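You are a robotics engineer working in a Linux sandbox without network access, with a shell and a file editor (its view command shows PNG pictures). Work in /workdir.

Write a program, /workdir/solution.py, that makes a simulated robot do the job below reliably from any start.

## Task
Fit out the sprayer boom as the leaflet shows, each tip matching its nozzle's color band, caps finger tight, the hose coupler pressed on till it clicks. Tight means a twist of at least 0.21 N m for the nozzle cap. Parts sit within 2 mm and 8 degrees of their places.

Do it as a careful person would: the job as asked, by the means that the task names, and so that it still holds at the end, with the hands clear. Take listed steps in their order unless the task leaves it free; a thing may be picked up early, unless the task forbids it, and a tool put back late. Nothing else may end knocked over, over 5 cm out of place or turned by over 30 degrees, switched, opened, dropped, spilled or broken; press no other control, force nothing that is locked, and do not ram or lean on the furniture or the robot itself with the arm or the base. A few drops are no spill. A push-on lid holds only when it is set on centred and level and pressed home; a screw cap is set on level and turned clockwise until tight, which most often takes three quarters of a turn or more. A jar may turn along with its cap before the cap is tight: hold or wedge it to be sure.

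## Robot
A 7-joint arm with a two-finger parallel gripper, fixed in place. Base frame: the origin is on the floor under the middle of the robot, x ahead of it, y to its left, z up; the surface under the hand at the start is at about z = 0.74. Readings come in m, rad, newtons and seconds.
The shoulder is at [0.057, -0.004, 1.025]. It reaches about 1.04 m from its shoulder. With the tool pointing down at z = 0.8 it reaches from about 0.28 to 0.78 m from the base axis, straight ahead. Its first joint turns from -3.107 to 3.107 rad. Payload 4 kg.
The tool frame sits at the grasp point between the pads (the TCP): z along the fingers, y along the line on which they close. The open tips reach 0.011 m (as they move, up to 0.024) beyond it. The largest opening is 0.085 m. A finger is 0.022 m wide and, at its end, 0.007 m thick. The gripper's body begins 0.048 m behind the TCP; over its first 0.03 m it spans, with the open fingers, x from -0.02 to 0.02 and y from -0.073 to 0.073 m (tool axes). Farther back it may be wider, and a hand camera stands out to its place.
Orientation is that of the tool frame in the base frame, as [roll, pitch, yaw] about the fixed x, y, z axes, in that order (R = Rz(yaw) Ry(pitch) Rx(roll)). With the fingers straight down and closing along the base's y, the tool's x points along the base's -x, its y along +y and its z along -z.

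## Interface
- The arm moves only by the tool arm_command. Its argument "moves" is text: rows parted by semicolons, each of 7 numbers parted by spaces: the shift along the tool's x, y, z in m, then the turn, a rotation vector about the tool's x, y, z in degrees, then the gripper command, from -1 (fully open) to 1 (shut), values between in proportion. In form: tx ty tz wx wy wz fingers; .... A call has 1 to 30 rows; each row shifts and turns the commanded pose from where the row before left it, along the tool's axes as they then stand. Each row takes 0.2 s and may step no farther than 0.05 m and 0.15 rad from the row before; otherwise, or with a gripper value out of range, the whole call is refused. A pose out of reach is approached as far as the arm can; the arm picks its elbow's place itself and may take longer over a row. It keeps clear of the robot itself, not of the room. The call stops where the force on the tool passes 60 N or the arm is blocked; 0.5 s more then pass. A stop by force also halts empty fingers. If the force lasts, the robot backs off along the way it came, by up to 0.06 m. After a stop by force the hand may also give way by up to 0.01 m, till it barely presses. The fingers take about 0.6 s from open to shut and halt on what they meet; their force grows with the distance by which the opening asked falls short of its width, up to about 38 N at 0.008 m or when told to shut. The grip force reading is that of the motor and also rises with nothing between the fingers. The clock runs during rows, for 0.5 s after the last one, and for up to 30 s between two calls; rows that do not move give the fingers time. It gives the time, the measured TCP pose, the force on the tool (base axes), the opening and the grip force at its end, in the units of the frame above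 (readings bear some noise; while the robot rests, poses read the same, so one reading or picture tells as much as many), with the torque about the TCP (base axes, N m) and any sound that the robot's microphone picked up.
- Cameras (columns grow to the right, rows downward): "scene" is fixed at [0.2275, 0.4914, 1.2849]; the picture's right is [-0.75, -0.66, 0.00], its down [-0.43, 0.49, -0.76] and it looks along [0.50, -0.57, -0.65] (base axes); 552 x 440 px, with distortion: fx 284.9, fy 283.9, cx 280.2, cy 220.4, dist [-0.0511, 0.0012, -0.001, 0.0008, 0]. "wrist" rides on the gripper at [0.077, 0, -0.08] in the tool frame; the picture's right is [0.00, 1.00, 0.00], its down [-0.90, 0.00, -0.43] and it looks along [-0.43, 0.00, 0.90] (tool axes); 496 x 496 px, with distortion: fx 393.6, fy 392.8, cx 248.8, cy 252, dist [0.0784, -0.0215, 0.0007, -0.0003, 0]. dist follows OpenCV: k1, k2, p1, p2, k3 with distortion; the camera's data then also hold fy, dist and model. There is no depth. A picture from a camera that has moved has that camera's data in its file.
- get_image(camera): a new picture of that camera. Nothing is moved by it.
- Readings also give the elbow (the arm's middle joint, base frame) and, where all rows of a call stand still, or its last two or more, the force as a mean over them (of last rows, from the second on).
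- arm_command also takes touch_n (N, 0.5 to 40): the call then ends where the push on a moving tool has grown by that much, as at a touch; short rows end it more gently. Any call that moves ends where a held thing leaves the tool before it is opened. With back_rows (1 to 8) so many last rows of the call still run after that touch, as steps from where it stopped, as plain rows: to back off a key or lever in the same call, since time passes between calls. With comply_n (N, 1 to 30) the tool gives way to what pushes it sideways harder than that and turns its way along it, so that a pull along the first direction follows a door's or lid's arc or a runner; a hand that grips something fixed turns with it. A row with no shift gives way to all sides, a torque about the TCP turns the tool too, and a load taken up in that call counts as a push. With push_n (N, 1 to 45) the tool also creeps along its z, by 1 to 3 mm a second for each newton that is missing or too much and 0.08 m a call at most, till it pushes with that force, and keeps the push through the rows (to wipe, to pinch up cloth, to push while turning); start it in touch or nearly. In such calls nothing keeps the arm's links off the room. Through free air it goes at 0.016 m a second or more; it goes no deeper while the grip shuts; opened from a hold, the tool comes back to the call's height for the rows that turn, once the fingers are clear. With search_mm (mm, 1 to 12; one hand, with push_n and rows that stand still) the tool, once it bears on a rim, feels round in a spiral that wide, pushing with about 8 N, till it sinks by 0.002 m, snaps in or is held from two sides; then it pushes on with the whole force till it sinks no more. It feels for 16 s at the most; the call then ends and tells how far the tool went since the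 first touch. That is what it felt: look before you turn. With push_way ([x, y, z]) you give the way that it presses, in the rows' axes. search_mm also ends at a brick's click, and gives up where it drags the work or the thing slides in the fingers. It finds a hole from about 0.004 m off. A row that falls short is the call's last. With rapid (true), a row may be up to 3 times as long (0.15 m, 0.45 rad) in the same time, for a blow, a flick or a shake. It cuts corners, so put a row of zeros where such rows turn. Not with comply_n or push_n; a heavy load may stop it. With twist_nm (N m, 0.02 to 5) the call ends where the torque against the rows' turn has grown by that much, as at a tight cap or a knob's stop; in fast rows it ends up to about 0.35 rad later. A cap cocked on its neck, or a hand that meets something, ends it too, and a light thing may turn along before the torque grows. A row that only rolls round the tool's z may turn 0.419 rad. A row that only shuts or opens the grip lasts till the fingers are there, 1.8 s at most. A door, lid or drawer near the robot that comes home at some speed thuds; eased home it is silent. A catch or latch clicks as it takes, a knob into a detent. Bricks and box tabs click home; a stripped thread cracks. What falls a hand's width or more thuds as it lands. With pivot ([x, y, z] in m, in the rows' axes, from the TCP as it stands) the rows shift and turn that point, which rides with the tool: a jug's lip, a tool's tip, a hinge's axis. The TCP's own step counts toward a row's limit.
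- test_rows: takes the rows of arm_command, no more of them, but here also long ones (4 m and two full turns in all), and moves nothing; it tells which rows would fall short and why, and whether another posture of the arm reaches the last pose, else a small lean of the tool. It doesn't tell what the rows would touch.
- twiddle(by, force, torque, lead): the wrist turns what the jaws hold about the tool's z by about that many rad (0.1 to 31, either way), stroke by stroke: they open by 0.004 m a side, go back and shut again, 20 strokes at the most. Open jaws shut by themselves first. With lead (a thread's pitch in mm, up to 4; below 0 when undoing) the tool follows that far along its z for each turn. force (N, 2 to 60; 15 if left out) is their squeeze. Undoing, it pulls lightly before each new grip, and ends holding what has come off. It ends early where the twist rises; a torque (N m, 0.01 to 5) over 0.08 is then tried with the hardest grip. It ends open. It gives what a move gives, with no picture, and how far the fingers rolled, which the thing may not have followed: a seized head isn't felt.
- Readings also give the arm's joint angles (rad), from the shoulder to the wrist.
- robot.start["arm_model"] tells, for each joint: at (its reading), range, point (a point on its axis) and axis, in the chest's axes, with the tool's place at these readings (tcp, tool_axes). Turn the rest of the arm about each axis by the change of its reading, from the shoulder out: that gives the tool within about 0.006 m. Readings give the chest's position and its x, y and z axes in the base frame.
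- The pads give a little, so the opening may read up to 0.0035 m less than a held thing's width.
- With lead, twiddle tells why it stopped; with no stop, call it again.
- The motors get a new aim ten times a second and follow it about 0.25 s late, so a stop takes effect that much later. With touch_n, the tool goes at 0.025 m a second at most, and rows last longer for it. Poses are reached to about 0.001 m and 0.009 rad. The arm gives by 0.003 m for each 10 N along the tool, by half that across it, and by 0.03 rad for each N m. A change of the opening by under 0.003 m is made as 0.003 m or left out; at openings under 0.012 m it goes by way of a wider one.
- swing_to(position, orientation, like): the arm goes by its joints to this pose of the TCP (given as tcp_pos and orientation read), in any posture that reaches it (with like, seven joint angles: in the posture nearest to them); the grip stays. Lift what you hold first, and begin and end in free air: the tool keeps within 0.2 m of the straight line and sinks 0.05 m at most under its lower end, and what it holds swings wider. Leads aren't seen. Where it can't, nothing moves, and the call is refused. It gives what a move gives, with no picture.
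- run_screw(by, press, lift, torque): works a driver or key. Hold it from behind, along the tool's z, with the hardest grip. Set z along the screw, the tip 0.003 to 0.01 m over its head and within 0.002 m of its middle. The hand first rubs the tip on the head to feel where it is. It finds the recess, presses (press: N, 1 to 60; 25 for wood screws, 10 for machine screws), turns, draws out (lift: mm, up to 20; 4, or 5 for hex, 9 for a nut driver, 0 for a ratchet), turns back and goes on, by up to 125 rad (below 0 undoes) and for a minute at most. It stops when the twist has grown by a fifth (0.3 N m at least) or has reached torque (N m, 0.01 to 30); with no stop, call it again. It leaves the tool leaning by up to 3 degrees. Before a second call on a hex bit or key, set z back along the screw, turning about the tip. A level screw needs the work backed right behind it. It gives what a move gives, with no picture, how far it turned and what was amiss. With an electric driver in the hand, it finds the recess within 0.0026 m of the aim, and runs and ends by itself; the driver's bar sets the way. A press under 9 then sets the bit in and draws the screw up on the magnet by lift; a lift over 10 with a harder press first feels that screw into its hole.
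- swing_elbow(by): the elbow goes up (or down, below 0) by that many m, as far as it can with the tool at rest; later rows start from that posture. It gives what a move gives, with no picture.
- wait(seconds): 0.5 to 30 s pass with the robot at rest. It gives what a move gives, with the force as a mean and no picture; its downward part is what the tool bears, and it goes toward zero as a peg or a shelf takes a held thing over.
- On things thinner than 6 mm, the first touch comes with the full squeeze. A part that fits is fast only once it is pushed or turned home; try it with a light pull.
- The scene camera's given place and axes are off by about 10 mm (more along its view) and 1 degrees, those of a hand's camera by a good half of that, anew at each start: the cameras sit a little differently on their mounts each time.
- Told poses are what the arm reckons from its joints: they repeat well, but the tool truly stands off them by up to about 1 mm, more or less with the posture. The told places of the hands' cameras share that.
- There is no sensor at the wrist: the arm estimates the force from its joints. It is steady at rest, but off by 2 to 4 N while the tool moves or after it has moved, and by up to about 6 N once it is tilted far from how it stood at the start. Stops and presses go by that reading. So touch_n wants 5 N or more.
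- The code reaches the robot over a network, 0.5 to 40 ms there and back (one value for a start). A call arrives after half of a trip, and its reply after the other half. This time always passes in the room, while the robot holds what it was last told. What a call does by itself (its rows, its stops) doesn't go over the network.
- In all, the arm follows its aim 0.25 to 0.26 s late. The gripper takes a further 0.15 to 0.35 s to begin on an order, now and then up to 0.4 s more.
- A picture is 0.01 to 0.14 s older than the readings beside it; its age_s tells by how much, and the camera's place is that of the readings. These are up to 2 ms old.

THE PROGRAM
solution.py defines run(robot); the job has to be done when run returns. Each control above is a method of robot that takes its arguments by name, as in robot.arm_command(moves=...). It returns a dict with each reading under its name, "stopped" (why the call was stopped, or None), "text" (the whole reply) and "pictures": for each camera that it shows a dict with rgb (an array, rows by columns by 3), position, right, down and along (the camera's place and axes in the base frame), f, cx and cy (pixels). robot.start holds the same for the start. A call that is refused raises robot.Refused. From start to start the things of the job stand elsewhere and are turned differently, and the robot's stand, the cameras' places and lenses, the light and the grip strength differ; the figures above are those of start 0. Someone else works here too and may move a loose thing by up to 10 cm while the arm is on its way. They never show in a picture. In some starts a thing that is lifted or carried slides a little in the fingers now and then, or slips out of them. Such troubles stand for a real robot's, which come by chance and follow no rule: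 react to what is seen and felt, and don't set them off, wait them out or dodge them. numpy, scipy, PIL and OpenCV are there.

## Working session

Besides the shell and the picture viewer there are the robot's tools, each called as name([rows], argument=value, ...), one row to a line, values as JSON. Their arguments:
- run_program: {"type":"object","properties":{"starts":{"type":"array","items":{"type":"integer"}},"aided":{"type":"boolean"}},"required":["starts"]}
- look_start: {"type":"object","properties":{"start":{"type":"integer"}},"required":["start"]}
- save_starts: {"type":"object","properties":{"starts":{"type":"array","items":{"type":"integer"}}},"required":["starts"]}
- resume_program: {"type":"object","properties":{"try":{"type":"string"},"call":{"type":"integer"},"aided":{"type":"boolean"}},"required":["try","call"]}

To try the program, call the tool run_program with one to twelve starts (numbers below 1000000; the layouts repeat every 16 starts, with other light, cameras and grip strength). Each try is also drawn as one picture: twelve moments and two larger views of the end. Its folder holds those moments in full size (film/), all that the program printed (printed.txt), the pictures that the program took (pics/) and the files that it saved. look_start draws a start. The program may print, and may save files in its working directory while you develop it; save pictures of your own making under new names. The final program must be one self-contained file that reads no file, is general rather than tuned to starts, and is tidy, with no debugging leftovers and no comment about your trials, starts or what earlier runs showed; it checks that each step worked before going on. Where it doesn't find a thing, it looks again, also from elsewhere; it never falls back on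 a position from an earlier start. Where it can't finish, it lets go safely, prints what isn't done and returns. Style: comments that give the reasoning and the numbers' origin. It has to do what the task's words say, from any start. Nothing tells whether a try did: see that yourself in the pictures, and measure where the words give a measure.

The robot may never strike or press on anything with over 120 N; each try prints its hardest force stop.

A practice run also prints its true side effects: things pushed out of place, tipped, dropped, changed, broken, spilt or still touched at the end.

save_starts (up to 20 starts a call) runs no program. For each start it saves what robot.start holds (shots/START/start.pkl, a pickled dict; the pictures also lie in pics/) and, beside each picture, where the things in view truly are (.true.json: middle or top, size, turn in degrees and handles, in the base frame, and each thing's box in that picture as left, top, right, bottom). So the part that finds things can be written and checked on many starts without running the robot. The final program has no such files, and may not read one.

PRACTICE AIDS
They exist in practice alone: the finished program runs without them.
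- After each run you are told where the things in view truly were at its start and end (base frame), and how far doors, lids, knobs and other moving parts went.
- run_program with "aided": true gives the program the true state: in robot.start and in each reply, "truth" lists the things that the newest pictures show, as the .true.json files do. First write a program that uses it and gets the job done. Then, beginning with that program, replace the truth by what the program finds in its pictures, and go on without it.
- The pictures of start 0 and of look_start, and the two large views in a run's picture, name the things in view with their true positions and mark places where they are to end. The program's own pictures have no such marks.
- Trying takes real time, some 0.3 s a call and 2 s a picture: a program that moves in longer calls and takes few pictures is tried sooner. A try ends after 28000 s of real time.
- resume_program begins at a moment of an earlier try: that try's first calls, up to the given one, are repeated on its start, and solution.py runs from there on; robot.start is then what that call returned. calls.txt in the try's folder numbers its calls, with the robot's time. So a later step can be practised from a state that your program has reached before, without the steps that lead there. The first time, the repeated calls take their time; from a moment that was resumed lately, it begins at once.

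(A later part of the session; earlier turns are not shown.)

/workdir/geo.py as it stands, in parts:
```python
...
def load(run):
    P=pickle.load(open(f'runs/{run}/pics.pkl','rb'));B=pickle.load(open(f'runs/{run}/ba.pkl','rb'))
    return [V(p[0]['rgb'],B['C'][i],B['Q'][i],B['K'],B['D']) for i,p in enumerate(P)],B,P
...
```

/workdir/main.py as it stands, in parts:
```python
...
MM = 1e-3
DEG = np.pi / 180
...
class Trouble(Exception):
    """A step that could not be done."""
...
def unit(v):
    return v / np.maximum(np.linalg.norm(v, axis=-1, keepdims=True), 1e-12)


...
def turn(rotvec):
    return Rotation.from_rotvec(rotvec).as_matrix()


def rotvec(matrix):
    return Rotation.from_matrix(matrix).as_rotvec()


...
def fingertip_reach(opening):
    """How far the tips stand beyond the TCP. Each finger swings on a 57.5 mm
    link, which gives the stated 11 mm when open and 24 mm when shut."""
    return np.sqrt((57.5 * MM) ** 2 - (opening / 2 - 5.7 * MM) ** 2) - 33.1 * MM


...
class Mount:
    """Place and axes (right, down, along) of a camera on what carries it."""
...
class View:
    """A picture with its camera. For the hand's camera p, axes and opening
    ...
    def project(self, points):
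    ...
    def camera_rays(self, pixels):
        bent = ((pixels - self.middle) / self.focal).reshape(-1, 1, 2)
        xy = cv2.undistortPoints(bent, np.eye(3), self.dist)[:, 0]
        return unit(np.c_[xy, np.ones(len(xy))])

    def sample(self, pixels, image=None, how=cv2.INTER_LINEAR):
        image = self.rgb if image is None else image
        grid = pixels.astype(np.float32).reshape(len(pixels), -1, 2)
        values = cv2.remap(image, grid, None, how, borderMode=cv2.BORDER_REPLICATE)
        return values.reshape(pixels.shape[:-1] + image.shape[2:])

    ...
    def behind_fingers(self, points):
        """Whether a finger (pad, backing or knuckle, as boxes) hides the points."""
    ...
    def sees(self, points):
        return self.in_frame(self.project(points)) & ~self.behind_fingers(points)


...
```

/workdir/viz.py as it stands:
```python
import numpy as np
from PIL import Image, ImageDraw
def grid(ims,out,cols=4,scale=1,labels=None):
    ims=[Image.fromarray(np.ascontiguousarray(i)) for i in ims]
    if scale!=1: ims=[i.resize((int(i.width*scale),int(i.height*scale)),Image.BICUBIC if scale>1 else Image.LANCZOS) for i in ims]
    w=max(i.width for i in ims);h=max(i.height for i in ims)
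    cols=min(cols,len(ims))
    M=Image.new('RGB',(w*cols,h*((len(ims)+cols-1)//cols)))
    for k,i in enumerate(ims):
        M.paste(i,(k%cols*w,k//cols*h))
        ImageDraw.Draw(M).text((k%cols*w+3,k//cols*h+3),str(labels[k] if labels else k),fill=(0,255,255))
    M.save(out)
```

View /workdir/v/a.png

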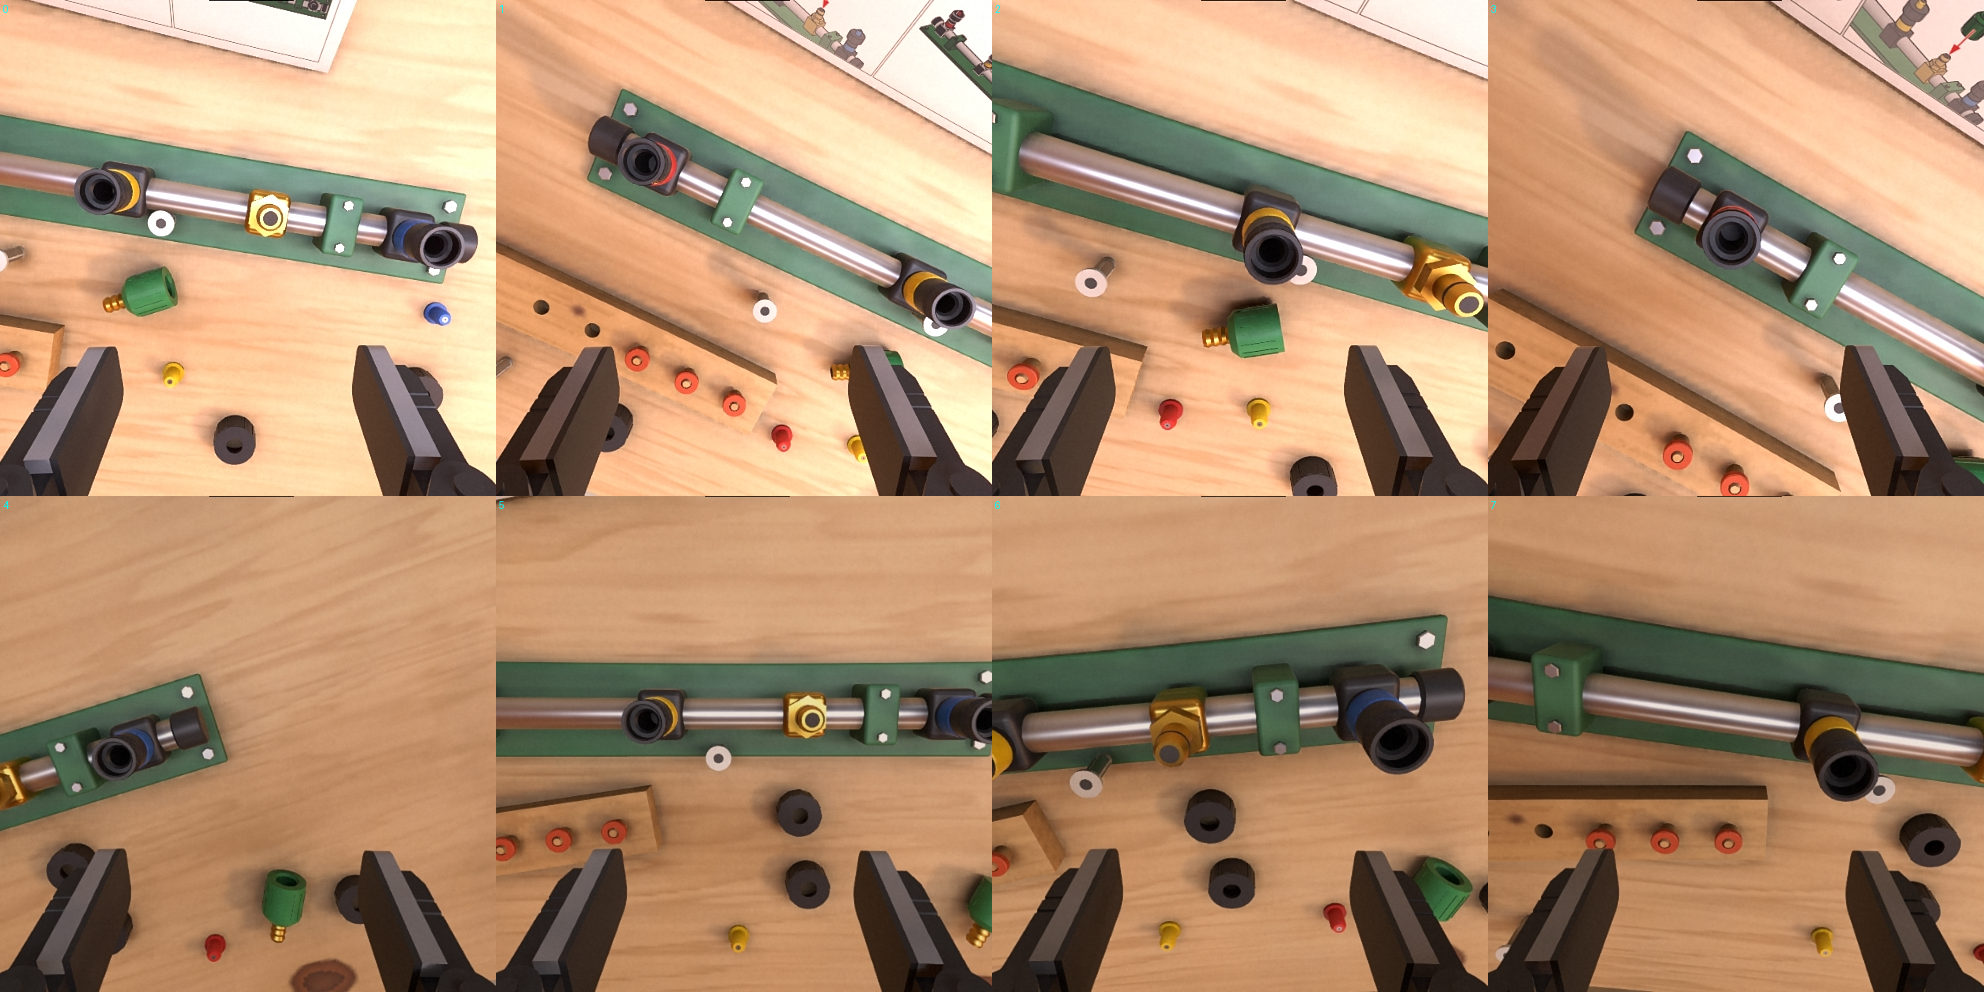

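```bash
cd /workdir; cat > src/40_calib.py <<'E'

def find_edges(view, points, tangents, reach, likeness=None):
    """Searches `reach` pixels to both sides of modelled edge points for the
    real edge. Returns its pixels, the normals and its contrast. A `likeness`
    of colour has to fall along the normal, i.e. when leaving the thing."""
    pixels = view.project(points)
    along = unit(view.project(points + 0.1 * MM * tangents) - pixels)
    normals = np.stack([along[:, 1], -along[:, 0]], axis=1)
    steps = np.arange(-reach - 1.5, reach + 1.6, 0.25)
    colours = view.sample(pixels[:, None] + steps[:, None] * normals[:, None], how=cv2.INTER_CUBIC)
    steps = steps[6:-6]
    slope = np.linalg.norm(colours[:, 8:-4] - colours[:, 4:-8], axis=2)
    contrast = slope.copy()
    if likeness is not None:
        like = likeness(np.clip(colours, 0, 255))
        contrast *= np.clip((like[:, :-12] - like[:, 12:]) / 0.3, 0, 1)
    contrast[:, 1:-1] *= (slope[:, 1:-1] >= slope[:, :-2]) & (slope[:, 1:-1] > slope[:, 2:])
    best = 1 + (np.sqrt(contrast) * np.exp(-0.5 * (steps / reach) ** 2))[:, 1:-1].argmax(axis=1)
    rows = np.arange(len(best))
    before, peak, after = (slope[rows, best + k] for k in (-1, 0, 1))
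    between = np.clip(0.5 * (before - after) / np.minimum(before - 2 * peak + after, -1e-6), -1, 1)
    return pixels + (steps[best] + 0.25 * between)[:, None] * normals, normals, contrast[rows, best]


# ------------------------------------------------------------- calibration

# Straight edges of a pad (22 x 6.5 x 37.5 mm, corners rounded by 5 mm) that
# the hand's camera sees, from the middle of the pad's tip edge.
PAD_EDGES = np.array([[[-11, 0, -7], [-11, 0, -18]], [[-11, 0, -19], [-11, 0, -30]],
                      [[-6, 0, 0], [6, 0, 0]], [[10.15, 1, -2.2], [10.15, 5.5, -2.2]],
                      [[11, 6.5, -5], [11, 6.5, -10]], [[11, 2, -37.5], [11, 5, -37.5]]]) * MM


def pad_outline(opening):
    """Points and tangents of both pads' edges in tool axes."""
    edges = PAD_EDGES + [0, opening / 2, fingertip_reach(opening)]
    edges = np.concatenate([edges, edges * [1, -1, 1]])
    points = np.linspace(edges[:, 0], edges[:, 1], 8, axis=1).reshape(-1, 3)
    return points, np.repeat(unit(edges[:, 1] - edges[:, 0]), 8, axis=0)


def common_spots(views):
    """Spots of texture seen in two views: the views' numbers and the two rays."""
    sift, spots = cv2.SIFT_create(600, contrastThreshold=0.015, enable_precise_upscale=True), []
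    for view in views:
        keys, codes = sift.detectAndCompute(view.rgb.mean(axis=2).astype(np.uint8), None)
        if len(keys) < 2:
            spots.append((np.zeros((0, 3)), np.zeros((0, 128), np.float32)))
            continue
        rays = view.camera_rays(np.array([key.pt for key in keys]))
        keep = ~view.behind_fingers(view.eye + rays @ (view.axes @ view.mount.axes).T)
        keep &= np.array([key.size for key in keys]) < 10
        spots.append((rays[keep], codes[keep]))
    numbers, rays = [], []
    for i, j in itertools.combinations(range(len(views)), 2):
        if min(len(spots[i][1]), len(spots[j][1])) < 2:
            continue
        for best, second in cv2.BFMatcher().knnMatch(spots[i][1], spots[j][1], k=2):
            if best.distance < 0.7 * second.distance:
                numbers.append((i, j))
                rays.append((spots[i][0][best.queryIdx], spots[j][0][best.trainIdx]))
    return np.array(numbers, int).reshape(-1, 2), np.array(rays).reshape(-1, 2, 3)


def calibrate(mount, views):
    """Corrects the hand camera's mount, which is told only to about 6 mm and
    0.6 degrees. Rays to the same spot have to meet, which fixes its axes; the
    pads have to show where they are, which fixes its place. Returns the spots."""
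    numbers, rays = common_spots(views)
    tool_p = np.array([view.p for view in views])[numbers]
    tool_axes = np.array([view.axes for view in views])[numbers]
    told = Mount(mount.place, mount.axes)

    def meeting(change):
        mount.place = told.place + change[:3] * MM
        mount.axes = turn(change[3:] * DEG) @ told.axes
        eyes = tool_p + tool_axes @ mount.place
        a, b = np.einsum("nkij,nkj->kni", tool_axes, rays @ mount.axes.T)
        base, normal = eyes[:, 1] - eyes[:, 0], np.cross(a, b)
        depth = (np.cross(base, b) * normal).sum(axis=1) / ((normal ** 2).sum(axis=1) + 1e-9)
        return (base * unit(normal)).sum(axis=1), eyes[:, 0] + depth[:, None] * a, depth

    def misfit(change, edges):
        gaps = meeting(change)[0][good] / MM
        pads = [((view.project(points) - pixels) * normals).sum(axis=1) * (contrast > 8)
                for view, points, pixels, normals, contrast in edges]
        return np.concatenate([gaps, *pads])

    change = np.zeros(6)
    gaps, _, depth = meeting(change)
    good = (abs(gaps) < 15 * MM) & (depth > 0.08) & (depth < 0.6)
    if good.sum() < 60:
        raise Trouble("too little texture in view to calibrate the hand's camera")
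    for reach, scale in ((0, 2.0), (0, 0.5), (8, 1.5), (3, 0.5), (1.5, 0.3)):
        edges = []
        for view in views if reach else []:
            points, tangents = (v @ view.axes.T for v in pad_outline(view.opening))
            edges.append((view, view.p + points, *find_edges(view, view.p + points, tangents, reach)))
        change = least_squares(misfit, change, loss="cauchy", f_scale=scale, args=(edges,)).x
    if np.median(abs(misfit(change, edges))) > 0.5:
        raise Trouble("the hand's camera could not be calibrated")
    gaps, spots, _ = meeting(change)
    return spots[good & (abs(gaps) < 0.7 * MM)]

E
cat src/[0-9]*.py > main.py; cat > data.py <<'E'
import pickle,glob,os,json
from main import *
from viz import grid
np.set_printoptions(suppress=True,precision=2,linewidth=200)
def survey(s,recal=False):
    run=glob.glob(f'runs/00[67]_start{s}')[0]
    d=pickle.load(open(run+'/survey.pkl','rb'));m=Mount(*d['mount'])
    vs=[View(p,m,*r) for p,*r in d['data']]
    if recal or not os.path.exists(run+'/m.pkl'):
        sp=calibrate(m,vs);pickle.dump((m.place,m.axes,sp),open(run+'/m.pkl','wb'))
    m.place,m.axes,d['spots']=pickle.load(open(run+'/m.pkl','rb'))
    d['truth']=list({(t['name'],tuple(np.round(t['centre'],2))):t for t in d['truth']}.values())
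    return vs,d
E
python3 - <<'E'
from data import *
import time
for s in range(16):
    t=time.time();vs,d=survey(s,True);m=vs[0].mount;z=d['spots'][:,2];z=z[abs(z-.74)<.002]
    print(s,m.place*1000,rotvec(m.axes)/DEG,len(d['spots']),len(z),np.median(z).round(4),(d['spots'][:,2]>.85).sum(),len(d['truth']),round(time.time()-t,1))
B=pickle.load(open('runs/005_start0/ba.pkl','rb'));print(B['mt']*1000,rotvec(B['mR'])/DEG)
ims=[]
names=['red','yellow','blue','washer','strainer','cap','coupler']
for n in names:
  for s in range(16):
    vs,d=survey(s);t=[t for t in d['truth'] if n in t['name']]
    if not t: ims.append(np.zeros((60,60,3),np.uint8));continue
    c=np.array(t[0]['centre']);v=min(vs,key=lambda v:np.linalg.norm(v.project(c)-[248,220])+1000*(not v.sees(c)))
    ims.append(cv2.getRectSubPix(v.rgb.astype(np.uint8),(60,60),tuple(v.project(c).round())))
grid(ims,'v/a.png',16,2)
E
```

```text
0 [ 90.95  -4.14 -71.44] [-24.74 -24.26  87.2 ] 10 0 nan 0 18 1.4
1 [ 82.72   2.87 -76.62] [-20.21 -19.67  88.49] 154 54 0.7393 1 18 0.9
2 [ 78.7    1.92 -90.77] [-20.01 -19.46  88.46] 102 21 0.7387 0 18 0.9
3 [ 69.69  -3.85 -70.73] [-19.   -19.2   87.91] 70 7 0.7412 0 18 0.9
4 [ 85.06   1.15 -77.58] [-19.46 -19.65  88.  ] 106 41 0.7396 0 18 0.8
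5 [ 74.64   1.58 -77.16] [-20.38 -19.83  88.66] 96 38 0.7405 0 18 0.8
6 [ 76.72  -2.13 -76.6 ] [-20.31 -20.12  87.72] 84 32 0.7391 0 18 0.9
7 [ 79.07   6.45 -79.68] [-20.1  -19.23  88.09] 68 0 nan 0 18 0.9
8 [ 70.6    2.89 -73.42] [-19.27 -20.07  89.19] 61 11 0.7393 0 17 0.8
9 [ 80.86  -2.19 -78.44] [-20.15 -19.86  88.3 ] 66 11 0.7389 0 18 0.9
10 [ 76.89   7.66 -89.21] [-19.43 -19.81  88.28] 62 6 0.7398 0 18 1.1
11 [ 76.36  -2.7  -74.33] [-19.98 -20.06  88.23] 68 4 0.739 0 17 0.9
12 [ 78.89  -4.03 -82.27] [-19.98 -20.13  88.31] 103 23 0.7393 0 16 1.0
13 [ 81.69   0.87 -87.93] [-19.68 -19.04  88.89] 63 9 0.7397 0 17 1.1
14 [ 80.01   3.19 -80.35] [-18.97 -19.44  88.16] 92 12 0.7395 0 18 1.1
15 [ 73.34  -6.55 -73.09] [-20.05 -20.14  88.29] 68 20 0.7403 0 17 1.0
[ 82.92  -3.07 -79.92] [-20.11 -20.14  88.22]
numpy/_core/fromnumeric.py:3860: RuntimeWarning: Mean of empty slice.
  return _methods._mean(a, axis=axis, dtype=dtype,
numpy/_core/_methods.py:144: RuntimeWarning: invalid value encountered in scalar divide
  ret = ret.dtype.type(ret / rcount)
```

View /workdir/v/a.png

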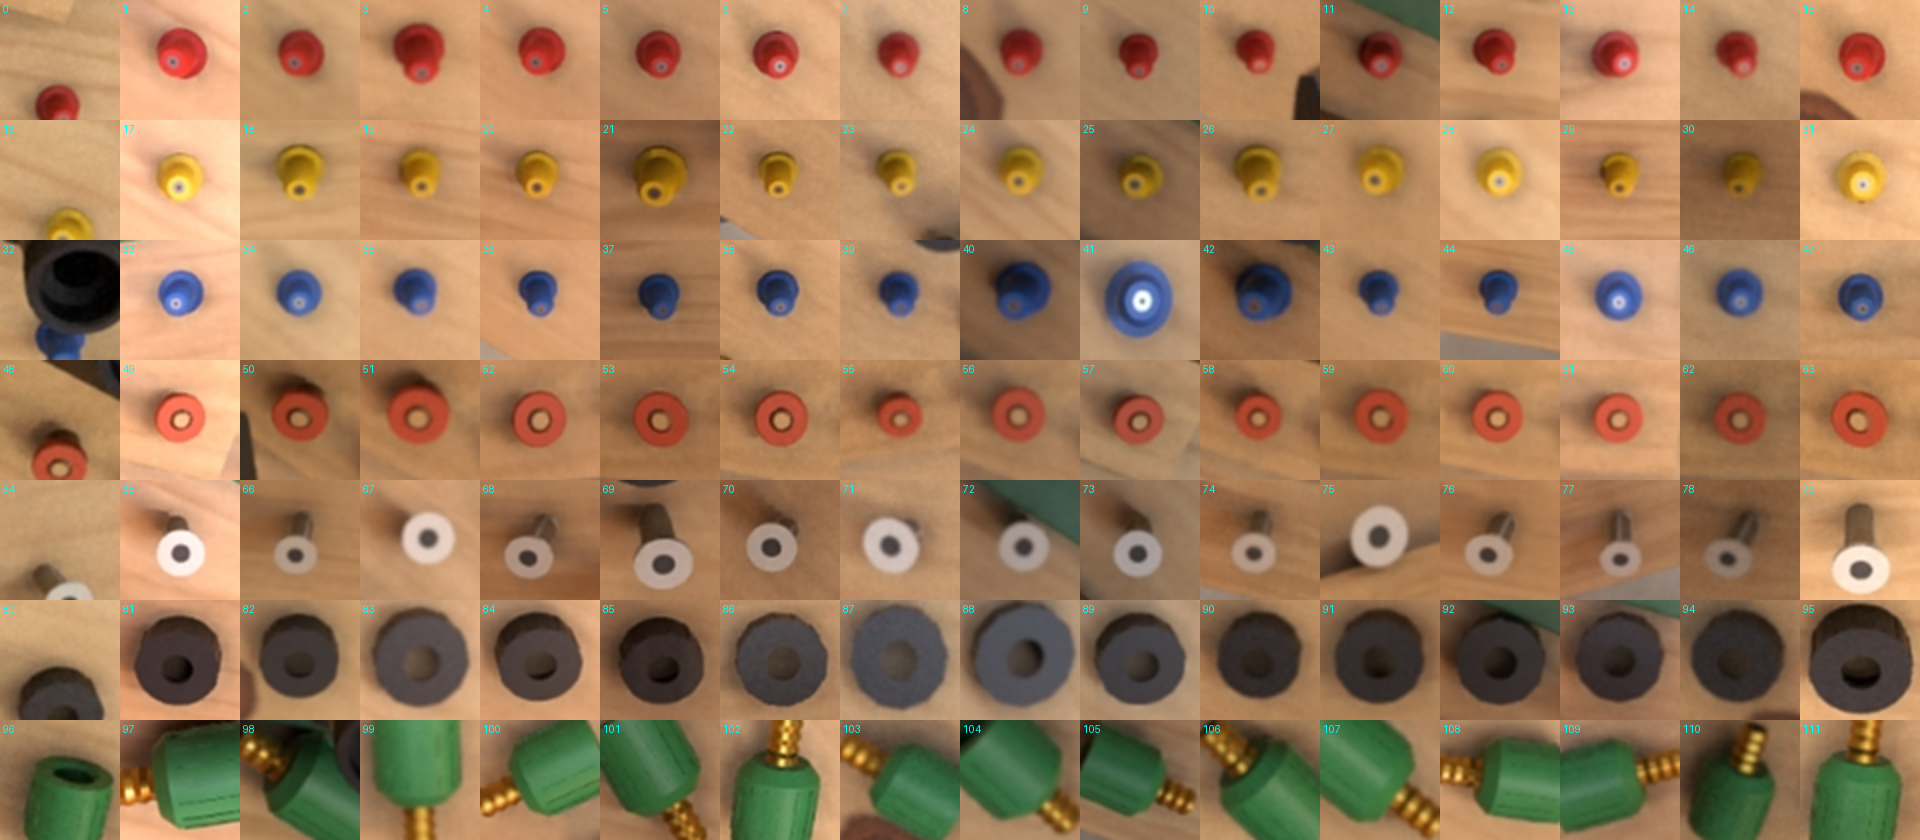

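```bash
cd /workdir && ls && wc -l src/*.py && cat src/10_base.py src/20_arm.py
```

```text
ba.py
ba2.py
data.py
exp_survey.py
explore_lib.py
fcal.py
geo.py
main.py
mont.py
pics
runs
shots
solution.py
src
start0
v
viz.py
   82 src/10_base.py
   97 src/20_arm.py
  111 src/30_view.py
  104 src/40_calib.py
  394 total
import itertools

import cv2
import numpy as np
from scipy import ndimage
from scipy.optimize import least_squares
from scipy.spatial.transform import Rotation

MM = 1e-3
DEG = np.pi / 180
UP = np.array([0.0, 0.0, 1.0])
TABLE_Z = 0.74            # as given; refined from the pictures of the boom
MAX_OPENING = 85 * MM


class Trouble(Exception):
    """A step that could not be done."""


# ---------------------------------------------------------------- geometry

def unit(v):
    return v / np.maximum(np.linalg.norm(v, axis=-1, keepdims=True), 1e-12)


def flat(v):
    return np.asarray(v, float) * [1, 1, 0]


def at_height(p, z):
    return np.array([p[0], p[1], z])


def apart(a, b):
    """Distance seen from above."""
    return np.linalg.norm(flat(a - b), axis=-1)


def direction(angle):
    return np.array([np.cos(angle), np.sin(angle), 0.0])


def bearing(v):
    return np.arctan2(v[1], v[0])


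def wrap(angle, lowest=-np.pi):
    return (angle - lowest) % (2 * np.pi) + lowest


def turn(rotvec):
    return Rotation.from_rotvec(rotvec).as_matrix()


def rotvec(matrix):
    return Rotation.from_matrix(matrix).as_rotvec()


def angle_between(a, b):
    return np.arctan2(np.linalg.norm(np.cross(a, b)), a @ b)


def swing(a, b):
    """The shortest turn (rotation vector) from direction a to direction b."""
    return unit(np.cross(a, b)) * angle_between(a, b)


def hand_axes(heading, lean=(0, 0, 0)):
    """Fingers down with the camera on the side `heading`, then turned by `lean`."""
    return turn(lean) @ turn(UP * heading) @ np.diag([1.0, -1.0, -1.0])


def heading_and_lean(axes):
    lean = swing(-UP, axes[:, 2])
    return bearing(turn(-lean) @ axes[:, 0]), lean


def fingertip_reach(opening):
    """How far the tips stand beyond the TCP. Each finger swings on a 57.5 mm
    link, which gives the stated 11 mm when open and 24 mm when shut."""
    return np.sqrt((57.5 * MM) ** 2 - (opening / 2 - 5.7 * MM) ** 2) - 33.1 * MM


# --------------------------------------------------------------------- arm

class Arm:
    """Moves to absolute poses. Rows are steps from the commanded pose, which
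    no reading tells, so it is kept here as aim_p and aim_axes."""

    # The last joint ends where the camera faces the robot, so headings are
    # counted from "camera outward" and never turned across that side.
    LOWEST_ROLL = -160 * DEG

    def __init__(self, robot):
        self.robot = robot
        model = robot.start["arm_model"]
        joints = np.array(model["point"])
        self.shoulder = np.array(robot.start["chest position"]) + at_height(joints[0], joints[1, 2])
        self.upper_arm = np.linalg.norm(joints[3] - joints[1])
        self.forearm = np.linalg.norm(joints[5] - joints[3])
        self.hand = np.linalg.norm(model["tcp"] - joints[5])
        self.width = MAX_OPENING
        self._note(robot.start)
        self.aim_p, self.aim_axes = self.p, self.axes

    def _note(self, reading):
        self.reading = reading
        self.p = np.array(reading["tcp_pos"])
        self.axes = Rotation.from_euler("xyz", reading["orientation"]).as_matrix()
        self.opening = reading["opening"]
        self.force = np.array(reading.get("mean force", reading["contact_force"]))

    def azimuth(self, p):
        return bearing(p - self.shoulder)

    def roll(self, p, heading):
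        return wrap(heading - self.azimuth(p), self.LOWEST_ROLL)

    def stretch(self, p, axes):
        """Shoulder-to-wrist distance as a share of the straight arm's."""
        wrist = p - self.hand * axes[:, 2]
        return np.linalg.norm(wrist - self.shoulder) / (self.upper_arm + self.forearm)

    def reaching(self, p, heading, stretch=0.975):
        """Hand axes at p: plumb, or leaning outward as little as the reach asks."""
        about = np.cross(direction(self.azimuth(p)), UP)
        for lean in np.arange(0, 45) * DEG:
            axes = hand_axes(heading, about * lean)
            if self.stretch(p, axes) <= stretch:
                break
        return axes

    def follow(self, poses, **options):
        """One row for each pose. Returns whether all of them were run."""
        for first in range(0, len(poses), 30):
            rows = []
            for p, axes in poses[first:first + 30]:
                shift = self.aim_axes.T @ (p - self.aim_p)
                spin = rotvec(self.aim_axes.T @ axes) / DEG
                fingers = 1 - 2 * self.width / MAX_OPENING
                rows.append(" ".join(f"{v:.6f}" for v in (*shift, *spin, fingers)))
                self.aim_p, self.aim_axes = p, axes
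            self._note(self.robot.arm_command(moves="; ".join(rows), **options))
            if self.reading["stopped"] or "out of reach" in self.reading["text"]:
                self.aim_p, self.aim_axes = self.p, self.axes
                return False
        return True

    def line(self, start, end, step=35 * MM, turn_step=0.12):
        """Poses along a straight line, turning the way that the wrist allows."""
        (p0, axes0), (p1, axes1) = start, end
        heading0, lean0 = heading_and_lean(axes0)
        heading1, lean1 = heading_and_lean(axes1)
        spin = (self.roll(p1, heading1) - self.roll(p0, heading0)
                + wrap(self.azimuth(p1) - self.azimuth(p0)))
        count = int(max(np.linalg.norm(p1 - p0) / step,
                        (abs(spin) + np.linalg.norm(lean1 - lean0)) / turn_step)) + 1
        return [(p0 + s * (p1 - p0), hand_axes(heading0 + s * spin, lean0 + s * (lean1 - lean0)))
                for s in np.arange(1, count + 1) / count]

    def move(self, p, axes=None, step=35 * MM, **options):
        end = (p, self.aim_axes if axes is None else axes)
        poses = self.line((self.aim_p, self.aim_axes), end, step)
        # The extra row lets the arm come to rest before a picture is taken.
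        return self.follow(poses + [end], **options)

    def set_opening(self, width):
        self.width = width
        self.follow([(self.aim_p, self.aim_axes)] * 2)

    def elbow_up(self, p, heading):
        """Swings to a plumb pose in the posture with the elbow on top."""
        like = [self.azimuth(p), 0.3, 0.0, 1.5, 0.0, 1.3, self.roll(p, heading)]
        axes = hand_axes(heading)
        self._note(self.robot.swing_to(
            position=p.tolist(), orientation=Rotation.from_matrix(axes).as_euler("xyz").tolist(),
            like=[float(q) for q in like]))
        self.aim_p, self.aim_axes = self.p, self.axes
```

```bash
cd /workdir && cat src/30_view.py src/40_calib.py data.py exp_survey.py viz.py
```

```text
# ---------------------------------------------------------------- pictures

class Mount:
    """Place and axes (right, down, along) of a camera on what carries it."""

    def __init__(self, place, axes):
        self.place, self.axes = np.array(place, float), np.array(axes, float)

    @classmethod
    def told(cls, picture, p=np.zeros(3), axes=np.eye(3)):
        camera = np.stack([picture["right"], picture["down"], picture["along"]], axis=1)
        return cls(axes.T @ (picture["position"] - p), turn(rotvec(axes.T @ camera)))


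class View:
    """A picture with its camera. For the hand's camera p, axes and opening
    are those of the tool when it was taken."""

    def __init__(self, picture, mount, p=np.zeros(3), axes=np.eye(3), opening=None):
        self.rgb = np.asarray(picture["rgb"], np.float32)
        self.focal = np.array([picture["f"], picture.get("fy", picture["f"])])
        self.middle = np.array([picture["cx"], picture["cy"]])
        self.dist = np.array(picture.get("dist", np.zeros(5)), float)
        self.mount, self.p, self.axes, self.opening = mount, p, axes, opening

    @property
    def eye(self):
        return self.p + self.axes @ self.mount.place

    def project(self, points):
        q = (points - self.eye) @ (self.axes @ self.mount.axes)
        depth = np.maximum(q[..., 2], 1e-6)
        x, y = q[..., 0] / depth, q[..., 1] / depth
        k1, k2, p1, p2, k3 = self.dist
        # Beyond the picture's corners the lens polynomial would fold back.
        x, y = np.clip(x, -2, 2), np.clip(y, -2, 2)
        r2 = np.minimum(x * x + y * y, 2.5)
        gain = 1 + r2 * (k1 + r2 * (k2 + r2 * k3))
        bent = np.stack([x * gain + 2 * p1 * x * y + p2 * (r2 + 2 * x * x),
                         y * gain + 2 * p2 * x * y + p1 * (r2 + 2 * y * y)], axis=-1)
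        return bent * self.focal + self.middle

    def camera_rays(self, pixels):
        bent = ((pixels - self.middle) / self.focal).reshape(-1, 1, 2)
        xy = cv2.undistortPoints(bent, np.eye(3), self.dist)[:, 0]
        return unit(np.c_[xy, np.ones(len(xy))])

    def sample(self, pixels, image=None, how=cv2.INTER_LINEAR):
        image = self.rgb if image is None else image
        grid = pixels.astype(np.float32).reshape(len(pixels), -1, 2)
        values = cv2.remap(image, grid, None, how, borderMode=cv2.BORDER_REPLICATE)
        return values.reshape(pixels.shape[:-1] + image.shape[2:])

    def in_frame(self, pixels, border=4):
        size = np.array(self.rgb.shape[1::-1])
        return np.all((pixels >= border) & (pixels < size - border), axis=-1)

    def behind_fingers(self, points):
        """Whether a finger (pad, backing or knuckle, as boxes) hides the points."""
        hidden = np.zeros(points.shape[:-1], bool)
        if self.opening is None:
            return hidden
        sight = (points - self.p) @ self.axes - self.mount.place + 1e-9
        corner = np.array([0, self.opening / 2, fingertip_reach(self.opening)])
        for box, side in itertools.product(FINGER_BOXES, ([1, 1, 1], [1, -1, 1])):
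            a, b = (((corner + end) * side - self.mount.place) / sight for end in box)
            enter, leave = np.minimum(a, b).max(axis=-1), np.maximum(a, b).min(axis=-1)
            hidden |= (enter < leave) & (enter < 1) & (leave > 0)
        return hidden

    def sees(self, points):
        return self.in_frame(self.project(points)) & ~self.behind_fingers(points)


# Opposite corners in tool axes from the middle of a pad's tip edge, measured
# in the hand's pictures, with 0.5 mm to spare for blur.
FINGER_BOXES = np.array([[[-11.5, -0.5, -40], [11.5, 7.2, 0.3]],
                         [[-12, 6, -40], [12, 14, -7]],
                         [[-16, 0, -70], [16, 45, -33]]]) * MM


def table_grid(centre, half, step, z, heading=0.0):
    """A level grid of points; its columns run along `heading`."""
    u = np.arange(-half[0], half[0] + step / 2, step)
    v = np.arange(-half[1], half[1] + step / 2, step)
    return (at_height(centre, z) + u[None, :, None] * direction(heading)
            + v[:, None, None] * direction(heading + np.pi / 2))


def spot_plate(view, around):
    """The boom's green plate in one picture: (share that is green, middle, heading)."""
    step = 5 * MM
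    grid = table_grid(around, (1.05, 1.05), step, TABLE_Z + 8 * MM)
    r, g, b = np.moveaxis(np.log(cv2.GaussianBlur(view.rgb, (0, 0), 0.7) + 12), -1, 0)
    green = np.clip(np.minimum(g - r + 0.05, g - b) / 0.12, 0, 1)
    seen = (view.sample(view.project(grid), green) * view.sees(grid)).astype(np.float32)
    in_reach = apart(grid, around) < 0.95
    offsets = table_grid(np.zeros(3), (0.28, 0.28), step, 0)
    best = (0.0, None, None)
    for heading in np.arange(0, 180, 3) * DEG:
        along = abs(offsets @ direction(heading))
        across = abs(offsets @ direction(heading + np.pi / 2))
        plate = (along < 0.23) & (across < 0.035)
        rim = (along < 0.27) & (across < 0.075) & ~plate
        score = cv2.filter2D(seen, -1, plate / plate.sum() - rim / rim.sum()) * in_reach
        cell = np.unravel_index(score.argmax(), score.shape)
        if score[cell] > best[0]:
            best = (score[cell], grid[cell], heading)
    return best


def find_edges(view, points, tangents, reach, likeness=None):
    """Searches `reach` pixels to both sides of modelled edge points for the
    real edge. Returns its pixels, the normals and its contrast. A `likeness`
    of colour has to fall along the normal, i.e. when leaving the thing."""
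    pixels = view.project(points)
    along = unit(view.project(points + 0.1 * MM * tangents) - pixels)
    normals = np.stack([along[:, 1], -along[:, 0]], axis=1)
    steps = np.arange(-reach - 1.5, reach + 1.6, 0.25)
    colours = view.sample(pixels[:, None] + steps[:, None] * normals[:, None], how=cv2.INTER_CUBIC)
    steps = steps[6:-6]
    slope = np.linalg.norm(colours[:, 8:-4] - colours[:, 4:-8], axis=2)
    contrast = slope.copy()
    if likeness is not None:
        like = likeness(np.clip(colours, 0, 255))
        contrast *= np.clip((like[:, :-12] - like[:, 12:]) / 0.3, 0, 1)
    contrast[:, 1:-1] *= (slope[:, 1:-1] >= slope[:, :-2]) & (slope[:, 1:-1] > slope[:, 2:])
    best = 1 + (np.sqrt(contrast) * np.exp(-0.5 * (steps / reach) ** 2))[:, 1:-1].argmax(axis=1)
    rows = np.arange(len(best))
    before, peak, after = (slope[rows, best + k] for k in (-1, 0, 1))
    between = np.clip(0.5 * (before - after) / np.minimum(before - 2 * peak + after, -1e-6), -1, 1)
    return pixels + (steps[best] + 0.25 * between)[:, None] * normals, normals, contrast[rows, best]


# ------------------------------------------------------------- calibration

# Straight edges of a pad (22 x 6.5 x 37.5 mm, corners rounded by 5 mm) that
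# the hand's camera sees, from the middle of the pad's tip edge.
PAD_EDGES = np.array([[[-11, 0, -7], [-11, 0, -18]], [[-11, 0, -19], [-11, 0, -30]],
                      [[-6, 0, 0], [6, 0, 0]], [[10.15, 1, -2.2], [10.15, 5.5, -2.2]],
                      [[11, 6.5, -5], [11, 6.5, -10]], [[11, 2, -37.5], [11, 5, -37.5]]]) * MM


def pad_outline(opening):
    """Points and tangents of both pads' edges in tool axes."""
    edges = PAD_EDGES + [0, opening / 2, fingertip_reach(opening)]
    edges = np.concatenate([edges, edges * [1, -1, 1]])
    points = np.linspace(edges[:, 0], edges[:, 1], 8, axis=1).reshape(-1, 3)
    return points, np.repeat(unit(edges[:, 1] - edges[:, 0]), 8, axis=0)


def common_spots(views):
    """Spots of texture seen in two views: the views' numbers and the two rays."""
    sift, spots = cv2.SIFT_create(600, contrastThreshold=0.015, enable_precise_upscale=True), []
    for view in views:
        keys, codes = sift.detectAndCompute(view.rgb.mean(axis=2).astype(np.uint8), None)
        if len(keys) < 2:
            spots.append((np.zeros((0, 3)), np.zeros((0, 128), np.float32)))
            continue
        rays = view.camera_rays(np.array([key.pt for key in keys]))
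        keep = ~view.behind_fingers(view.eye + rays @ (view.axes @ view.mount.axes).T)
        keep &= np.array([key.size for key in keys]) < 10
        spots.append((rays[keep], codes[keep]))
    numbers, rays = [], []
    for i, j in itertools.combinations(range(len(views)), 2):
        if min(len(spots[i][1]), len(spots[j][1])) < 2:
            continue
        for best, second in cv2.BFMatcher().knnMatch(spots[i][1], spots[j][1], k=2):
            if best.distance < 0.7 * second.distance:
                numbers.append((i, j))
                rays.append((spots[i][0][best.queryIdx], spots[j][0][best.trainIdx]))
    return np.array(numbers, int).reshape(-1, 2), np.array(rays).reshape(-1, 2, 3)


def calibrate(mount, views):
    """Corrects the hand camera's mount, which is told only to about 6 mm and
    0.6 degrees. Rays to the same spot have to meet, which fixes its axes; the
    pads have to show where they are, which fixes its place. Returns the spots."""
    numbers, rays = common_spots(views)
    tool_p = np.array([view.p for view in views])[numbers]
    tool_axes = np.array([view.axes for view in views])[numbers]
    told = Mount(mount.place, mount.axes)

    def meeting(change):
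        mount.place = told.place + change[:3] * MM
        mount.axes = turn(change[3:] * DEG) @ told.axes
        eyes = tool_p + tool_axes @ mount.place
        a, b = np.einsum("nkij,nkj->kni", tool_axes, rays @ mount.axes.T)
        base, normal = eyes[:, 1] - eyes[:, 0], np.cross(a, b)
        depth = (np.cross(base, b) * normal).sum(axis=1) / ((normal ** 2).sum(axis=1) + 1e-9)
        return (base * unit(normal)).sum(axis=1), eyes[:, 0] + depth[:, None] * a, depth

    def misfit(change, edges):
        gaps = meeting(change)[0][good] / MM
        pads = [((view.project(points) - pixels) * normals).sum(axis=1) * (contrast > 8)
                for view, points, pixels, normals, contrast in edges]
        return np.concatenate([gaps, *pads])

    change = np.zeros(6)
    gaps, _, depth = meeting(change)
    good = (abs(gaps) < 15 * MM) & (depth > 0.08) & (depth < 0.6)
    if good.sum() < 60:
        raise Trouble("too little texture in view to calibrate the hand's camera")
    for reach, scale in ((0, 2.0), (0, 0.5), (8, 1.5), (3, 0.5), (1.5, 0.3)):
        edges = []
        for view in views if reach else []:
            points, tangents = (v @ view.axes.T for v in pad_outline(view.opening))
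            edges.append((view, view.p + points, *find_edges(view, view.p + points, tangents, reach)))
        change = least_squares(misfit, change, loss="cauchy", f_scale=scale, args=(edges,)).x
    if np.median(abs(misfit(change, edges))) > 0.5:
        raise Trouble("the hand's camera could not be calibrated")
    gaps, spots, _ = meeting(change)
    return spots[good & (abs(gaps) < 0.7 * MM)]

import pickle,glob,os,json
from main import *
from viz import grid
np.set_printoptions(suppress=True,precision=2,linewidth=200)
def survey(s,recal=False):
    run=glob.glob(f'runs/00[67]_start{s}')[0]
    d=pickle.load(open(run+'/survey.pkl','rb'));m=Mount(*d['mount'])
    vs=[View(p,m,*r) for p,*r in d['data']]
    if recal or not os.path.exists(run+'/m.pkl'):
        sp=calibrate(m,vs);pickle.dump((m.place,m.axes,sp),open(run+'/m.pkl','wb'))
    m.place,m.axes,d['spots']=pickle.load(open(run+'/m.pkl','rb'))
    d['truth']=list({(t['name'],tuple(np.round(t['centre'],2))):t for t in d['truth']}.values())
    return vs,d

import pickle
def run(robot):
    arm=Arm(robot); pic=robot.start['pictures']['scene']
    mount=Mount.told(robot.start['pictures']['wrist'],arm.p,arm.axes)
    sc,c,h=spot_plate(View(pic,Mount.told(pic)),arm.shoulder)
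    out=direction(h+np.pi/2); out*=np.sign(out@(c-arm.shoulder)); left=np.cross(UP,out)
    data=[];truth=[]
    def look(t,d,roll,pitch):
        hd=arm.azimuth(t)+roll*DEG
        for extra in range(0,40,2):
            axes=turn(np.cross(direction(arm.azimuth(t)),UP)*extra*DEG)@hand_axes(hd,direction(hd+np.pi/2)*pitch*DEG)
            p=t-axes@(mount.axes[:,2]*d+mount.place)
            if arm.stretch(p,axes)<0.95: break
        ok=arm.move(p,axes)
        if not ok: print(arm.reading['text'])
        r=robot.get_image(camera='wrist'); data.append((r['pictures']['wrist'],arm.p,arm.axes,arm.opening)); truth.extend(r.get('truth',[]))
    arm.move(at_height(arm.p,1.1))
    az=arm.azimuth(c)
    arm.elbow_up(at_height(arm.shoulder+0.4*direction(az),1.08),az)
    arm.width=0.07
    for u in (-.3,-.1,.1,.3): look(c+u*left-0.03*out,0.30,0,-15)
    for u,roll in ((.3,-60),(.1,-20),(-.1,20),(-.3,60)): look(c+u*left-0.19*out,0.32,roll,0)
    for u in (-.17,0,.17): look(at_height(c+u*left,0.82),0.17,0,0)
    pickle.dump(dict(data=data,truth=truth,c=c,h=h,mount=(mount.place,mount.axes)),open('survey.pkl','wb'))
import numpy as np
from PIL import Image, ImageDraw
def grid(ims,out,cols=4,scale=1,labels=None):
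    ims=[Image.fromarray(np.ascontiguousarray(i)) for i in ims]
    if scale!=1: ims=[i.resize((int(i.width*scale),int(i.height*scale)),Image.BICUBIC if scale>1 else Image.LANCZOS) for i in ims]
    w=max(i.width for i in ims);h=max(i.height for i in ims)
    cols=min(cols,len(ims))
    M=Image.new('RGB',(w*cols,h*((len(ims)+cols-1)//cols)))
    for k,i in enumerate(ims):
        M.paste(i,(k%cols*w,k//cols*h))
        ImageDraw.Draw(M).text((k%cols*w+3,k//cols*h+3),str(labels[k] if labels else k),fill=(0,255,255))
    M.save(out)
```

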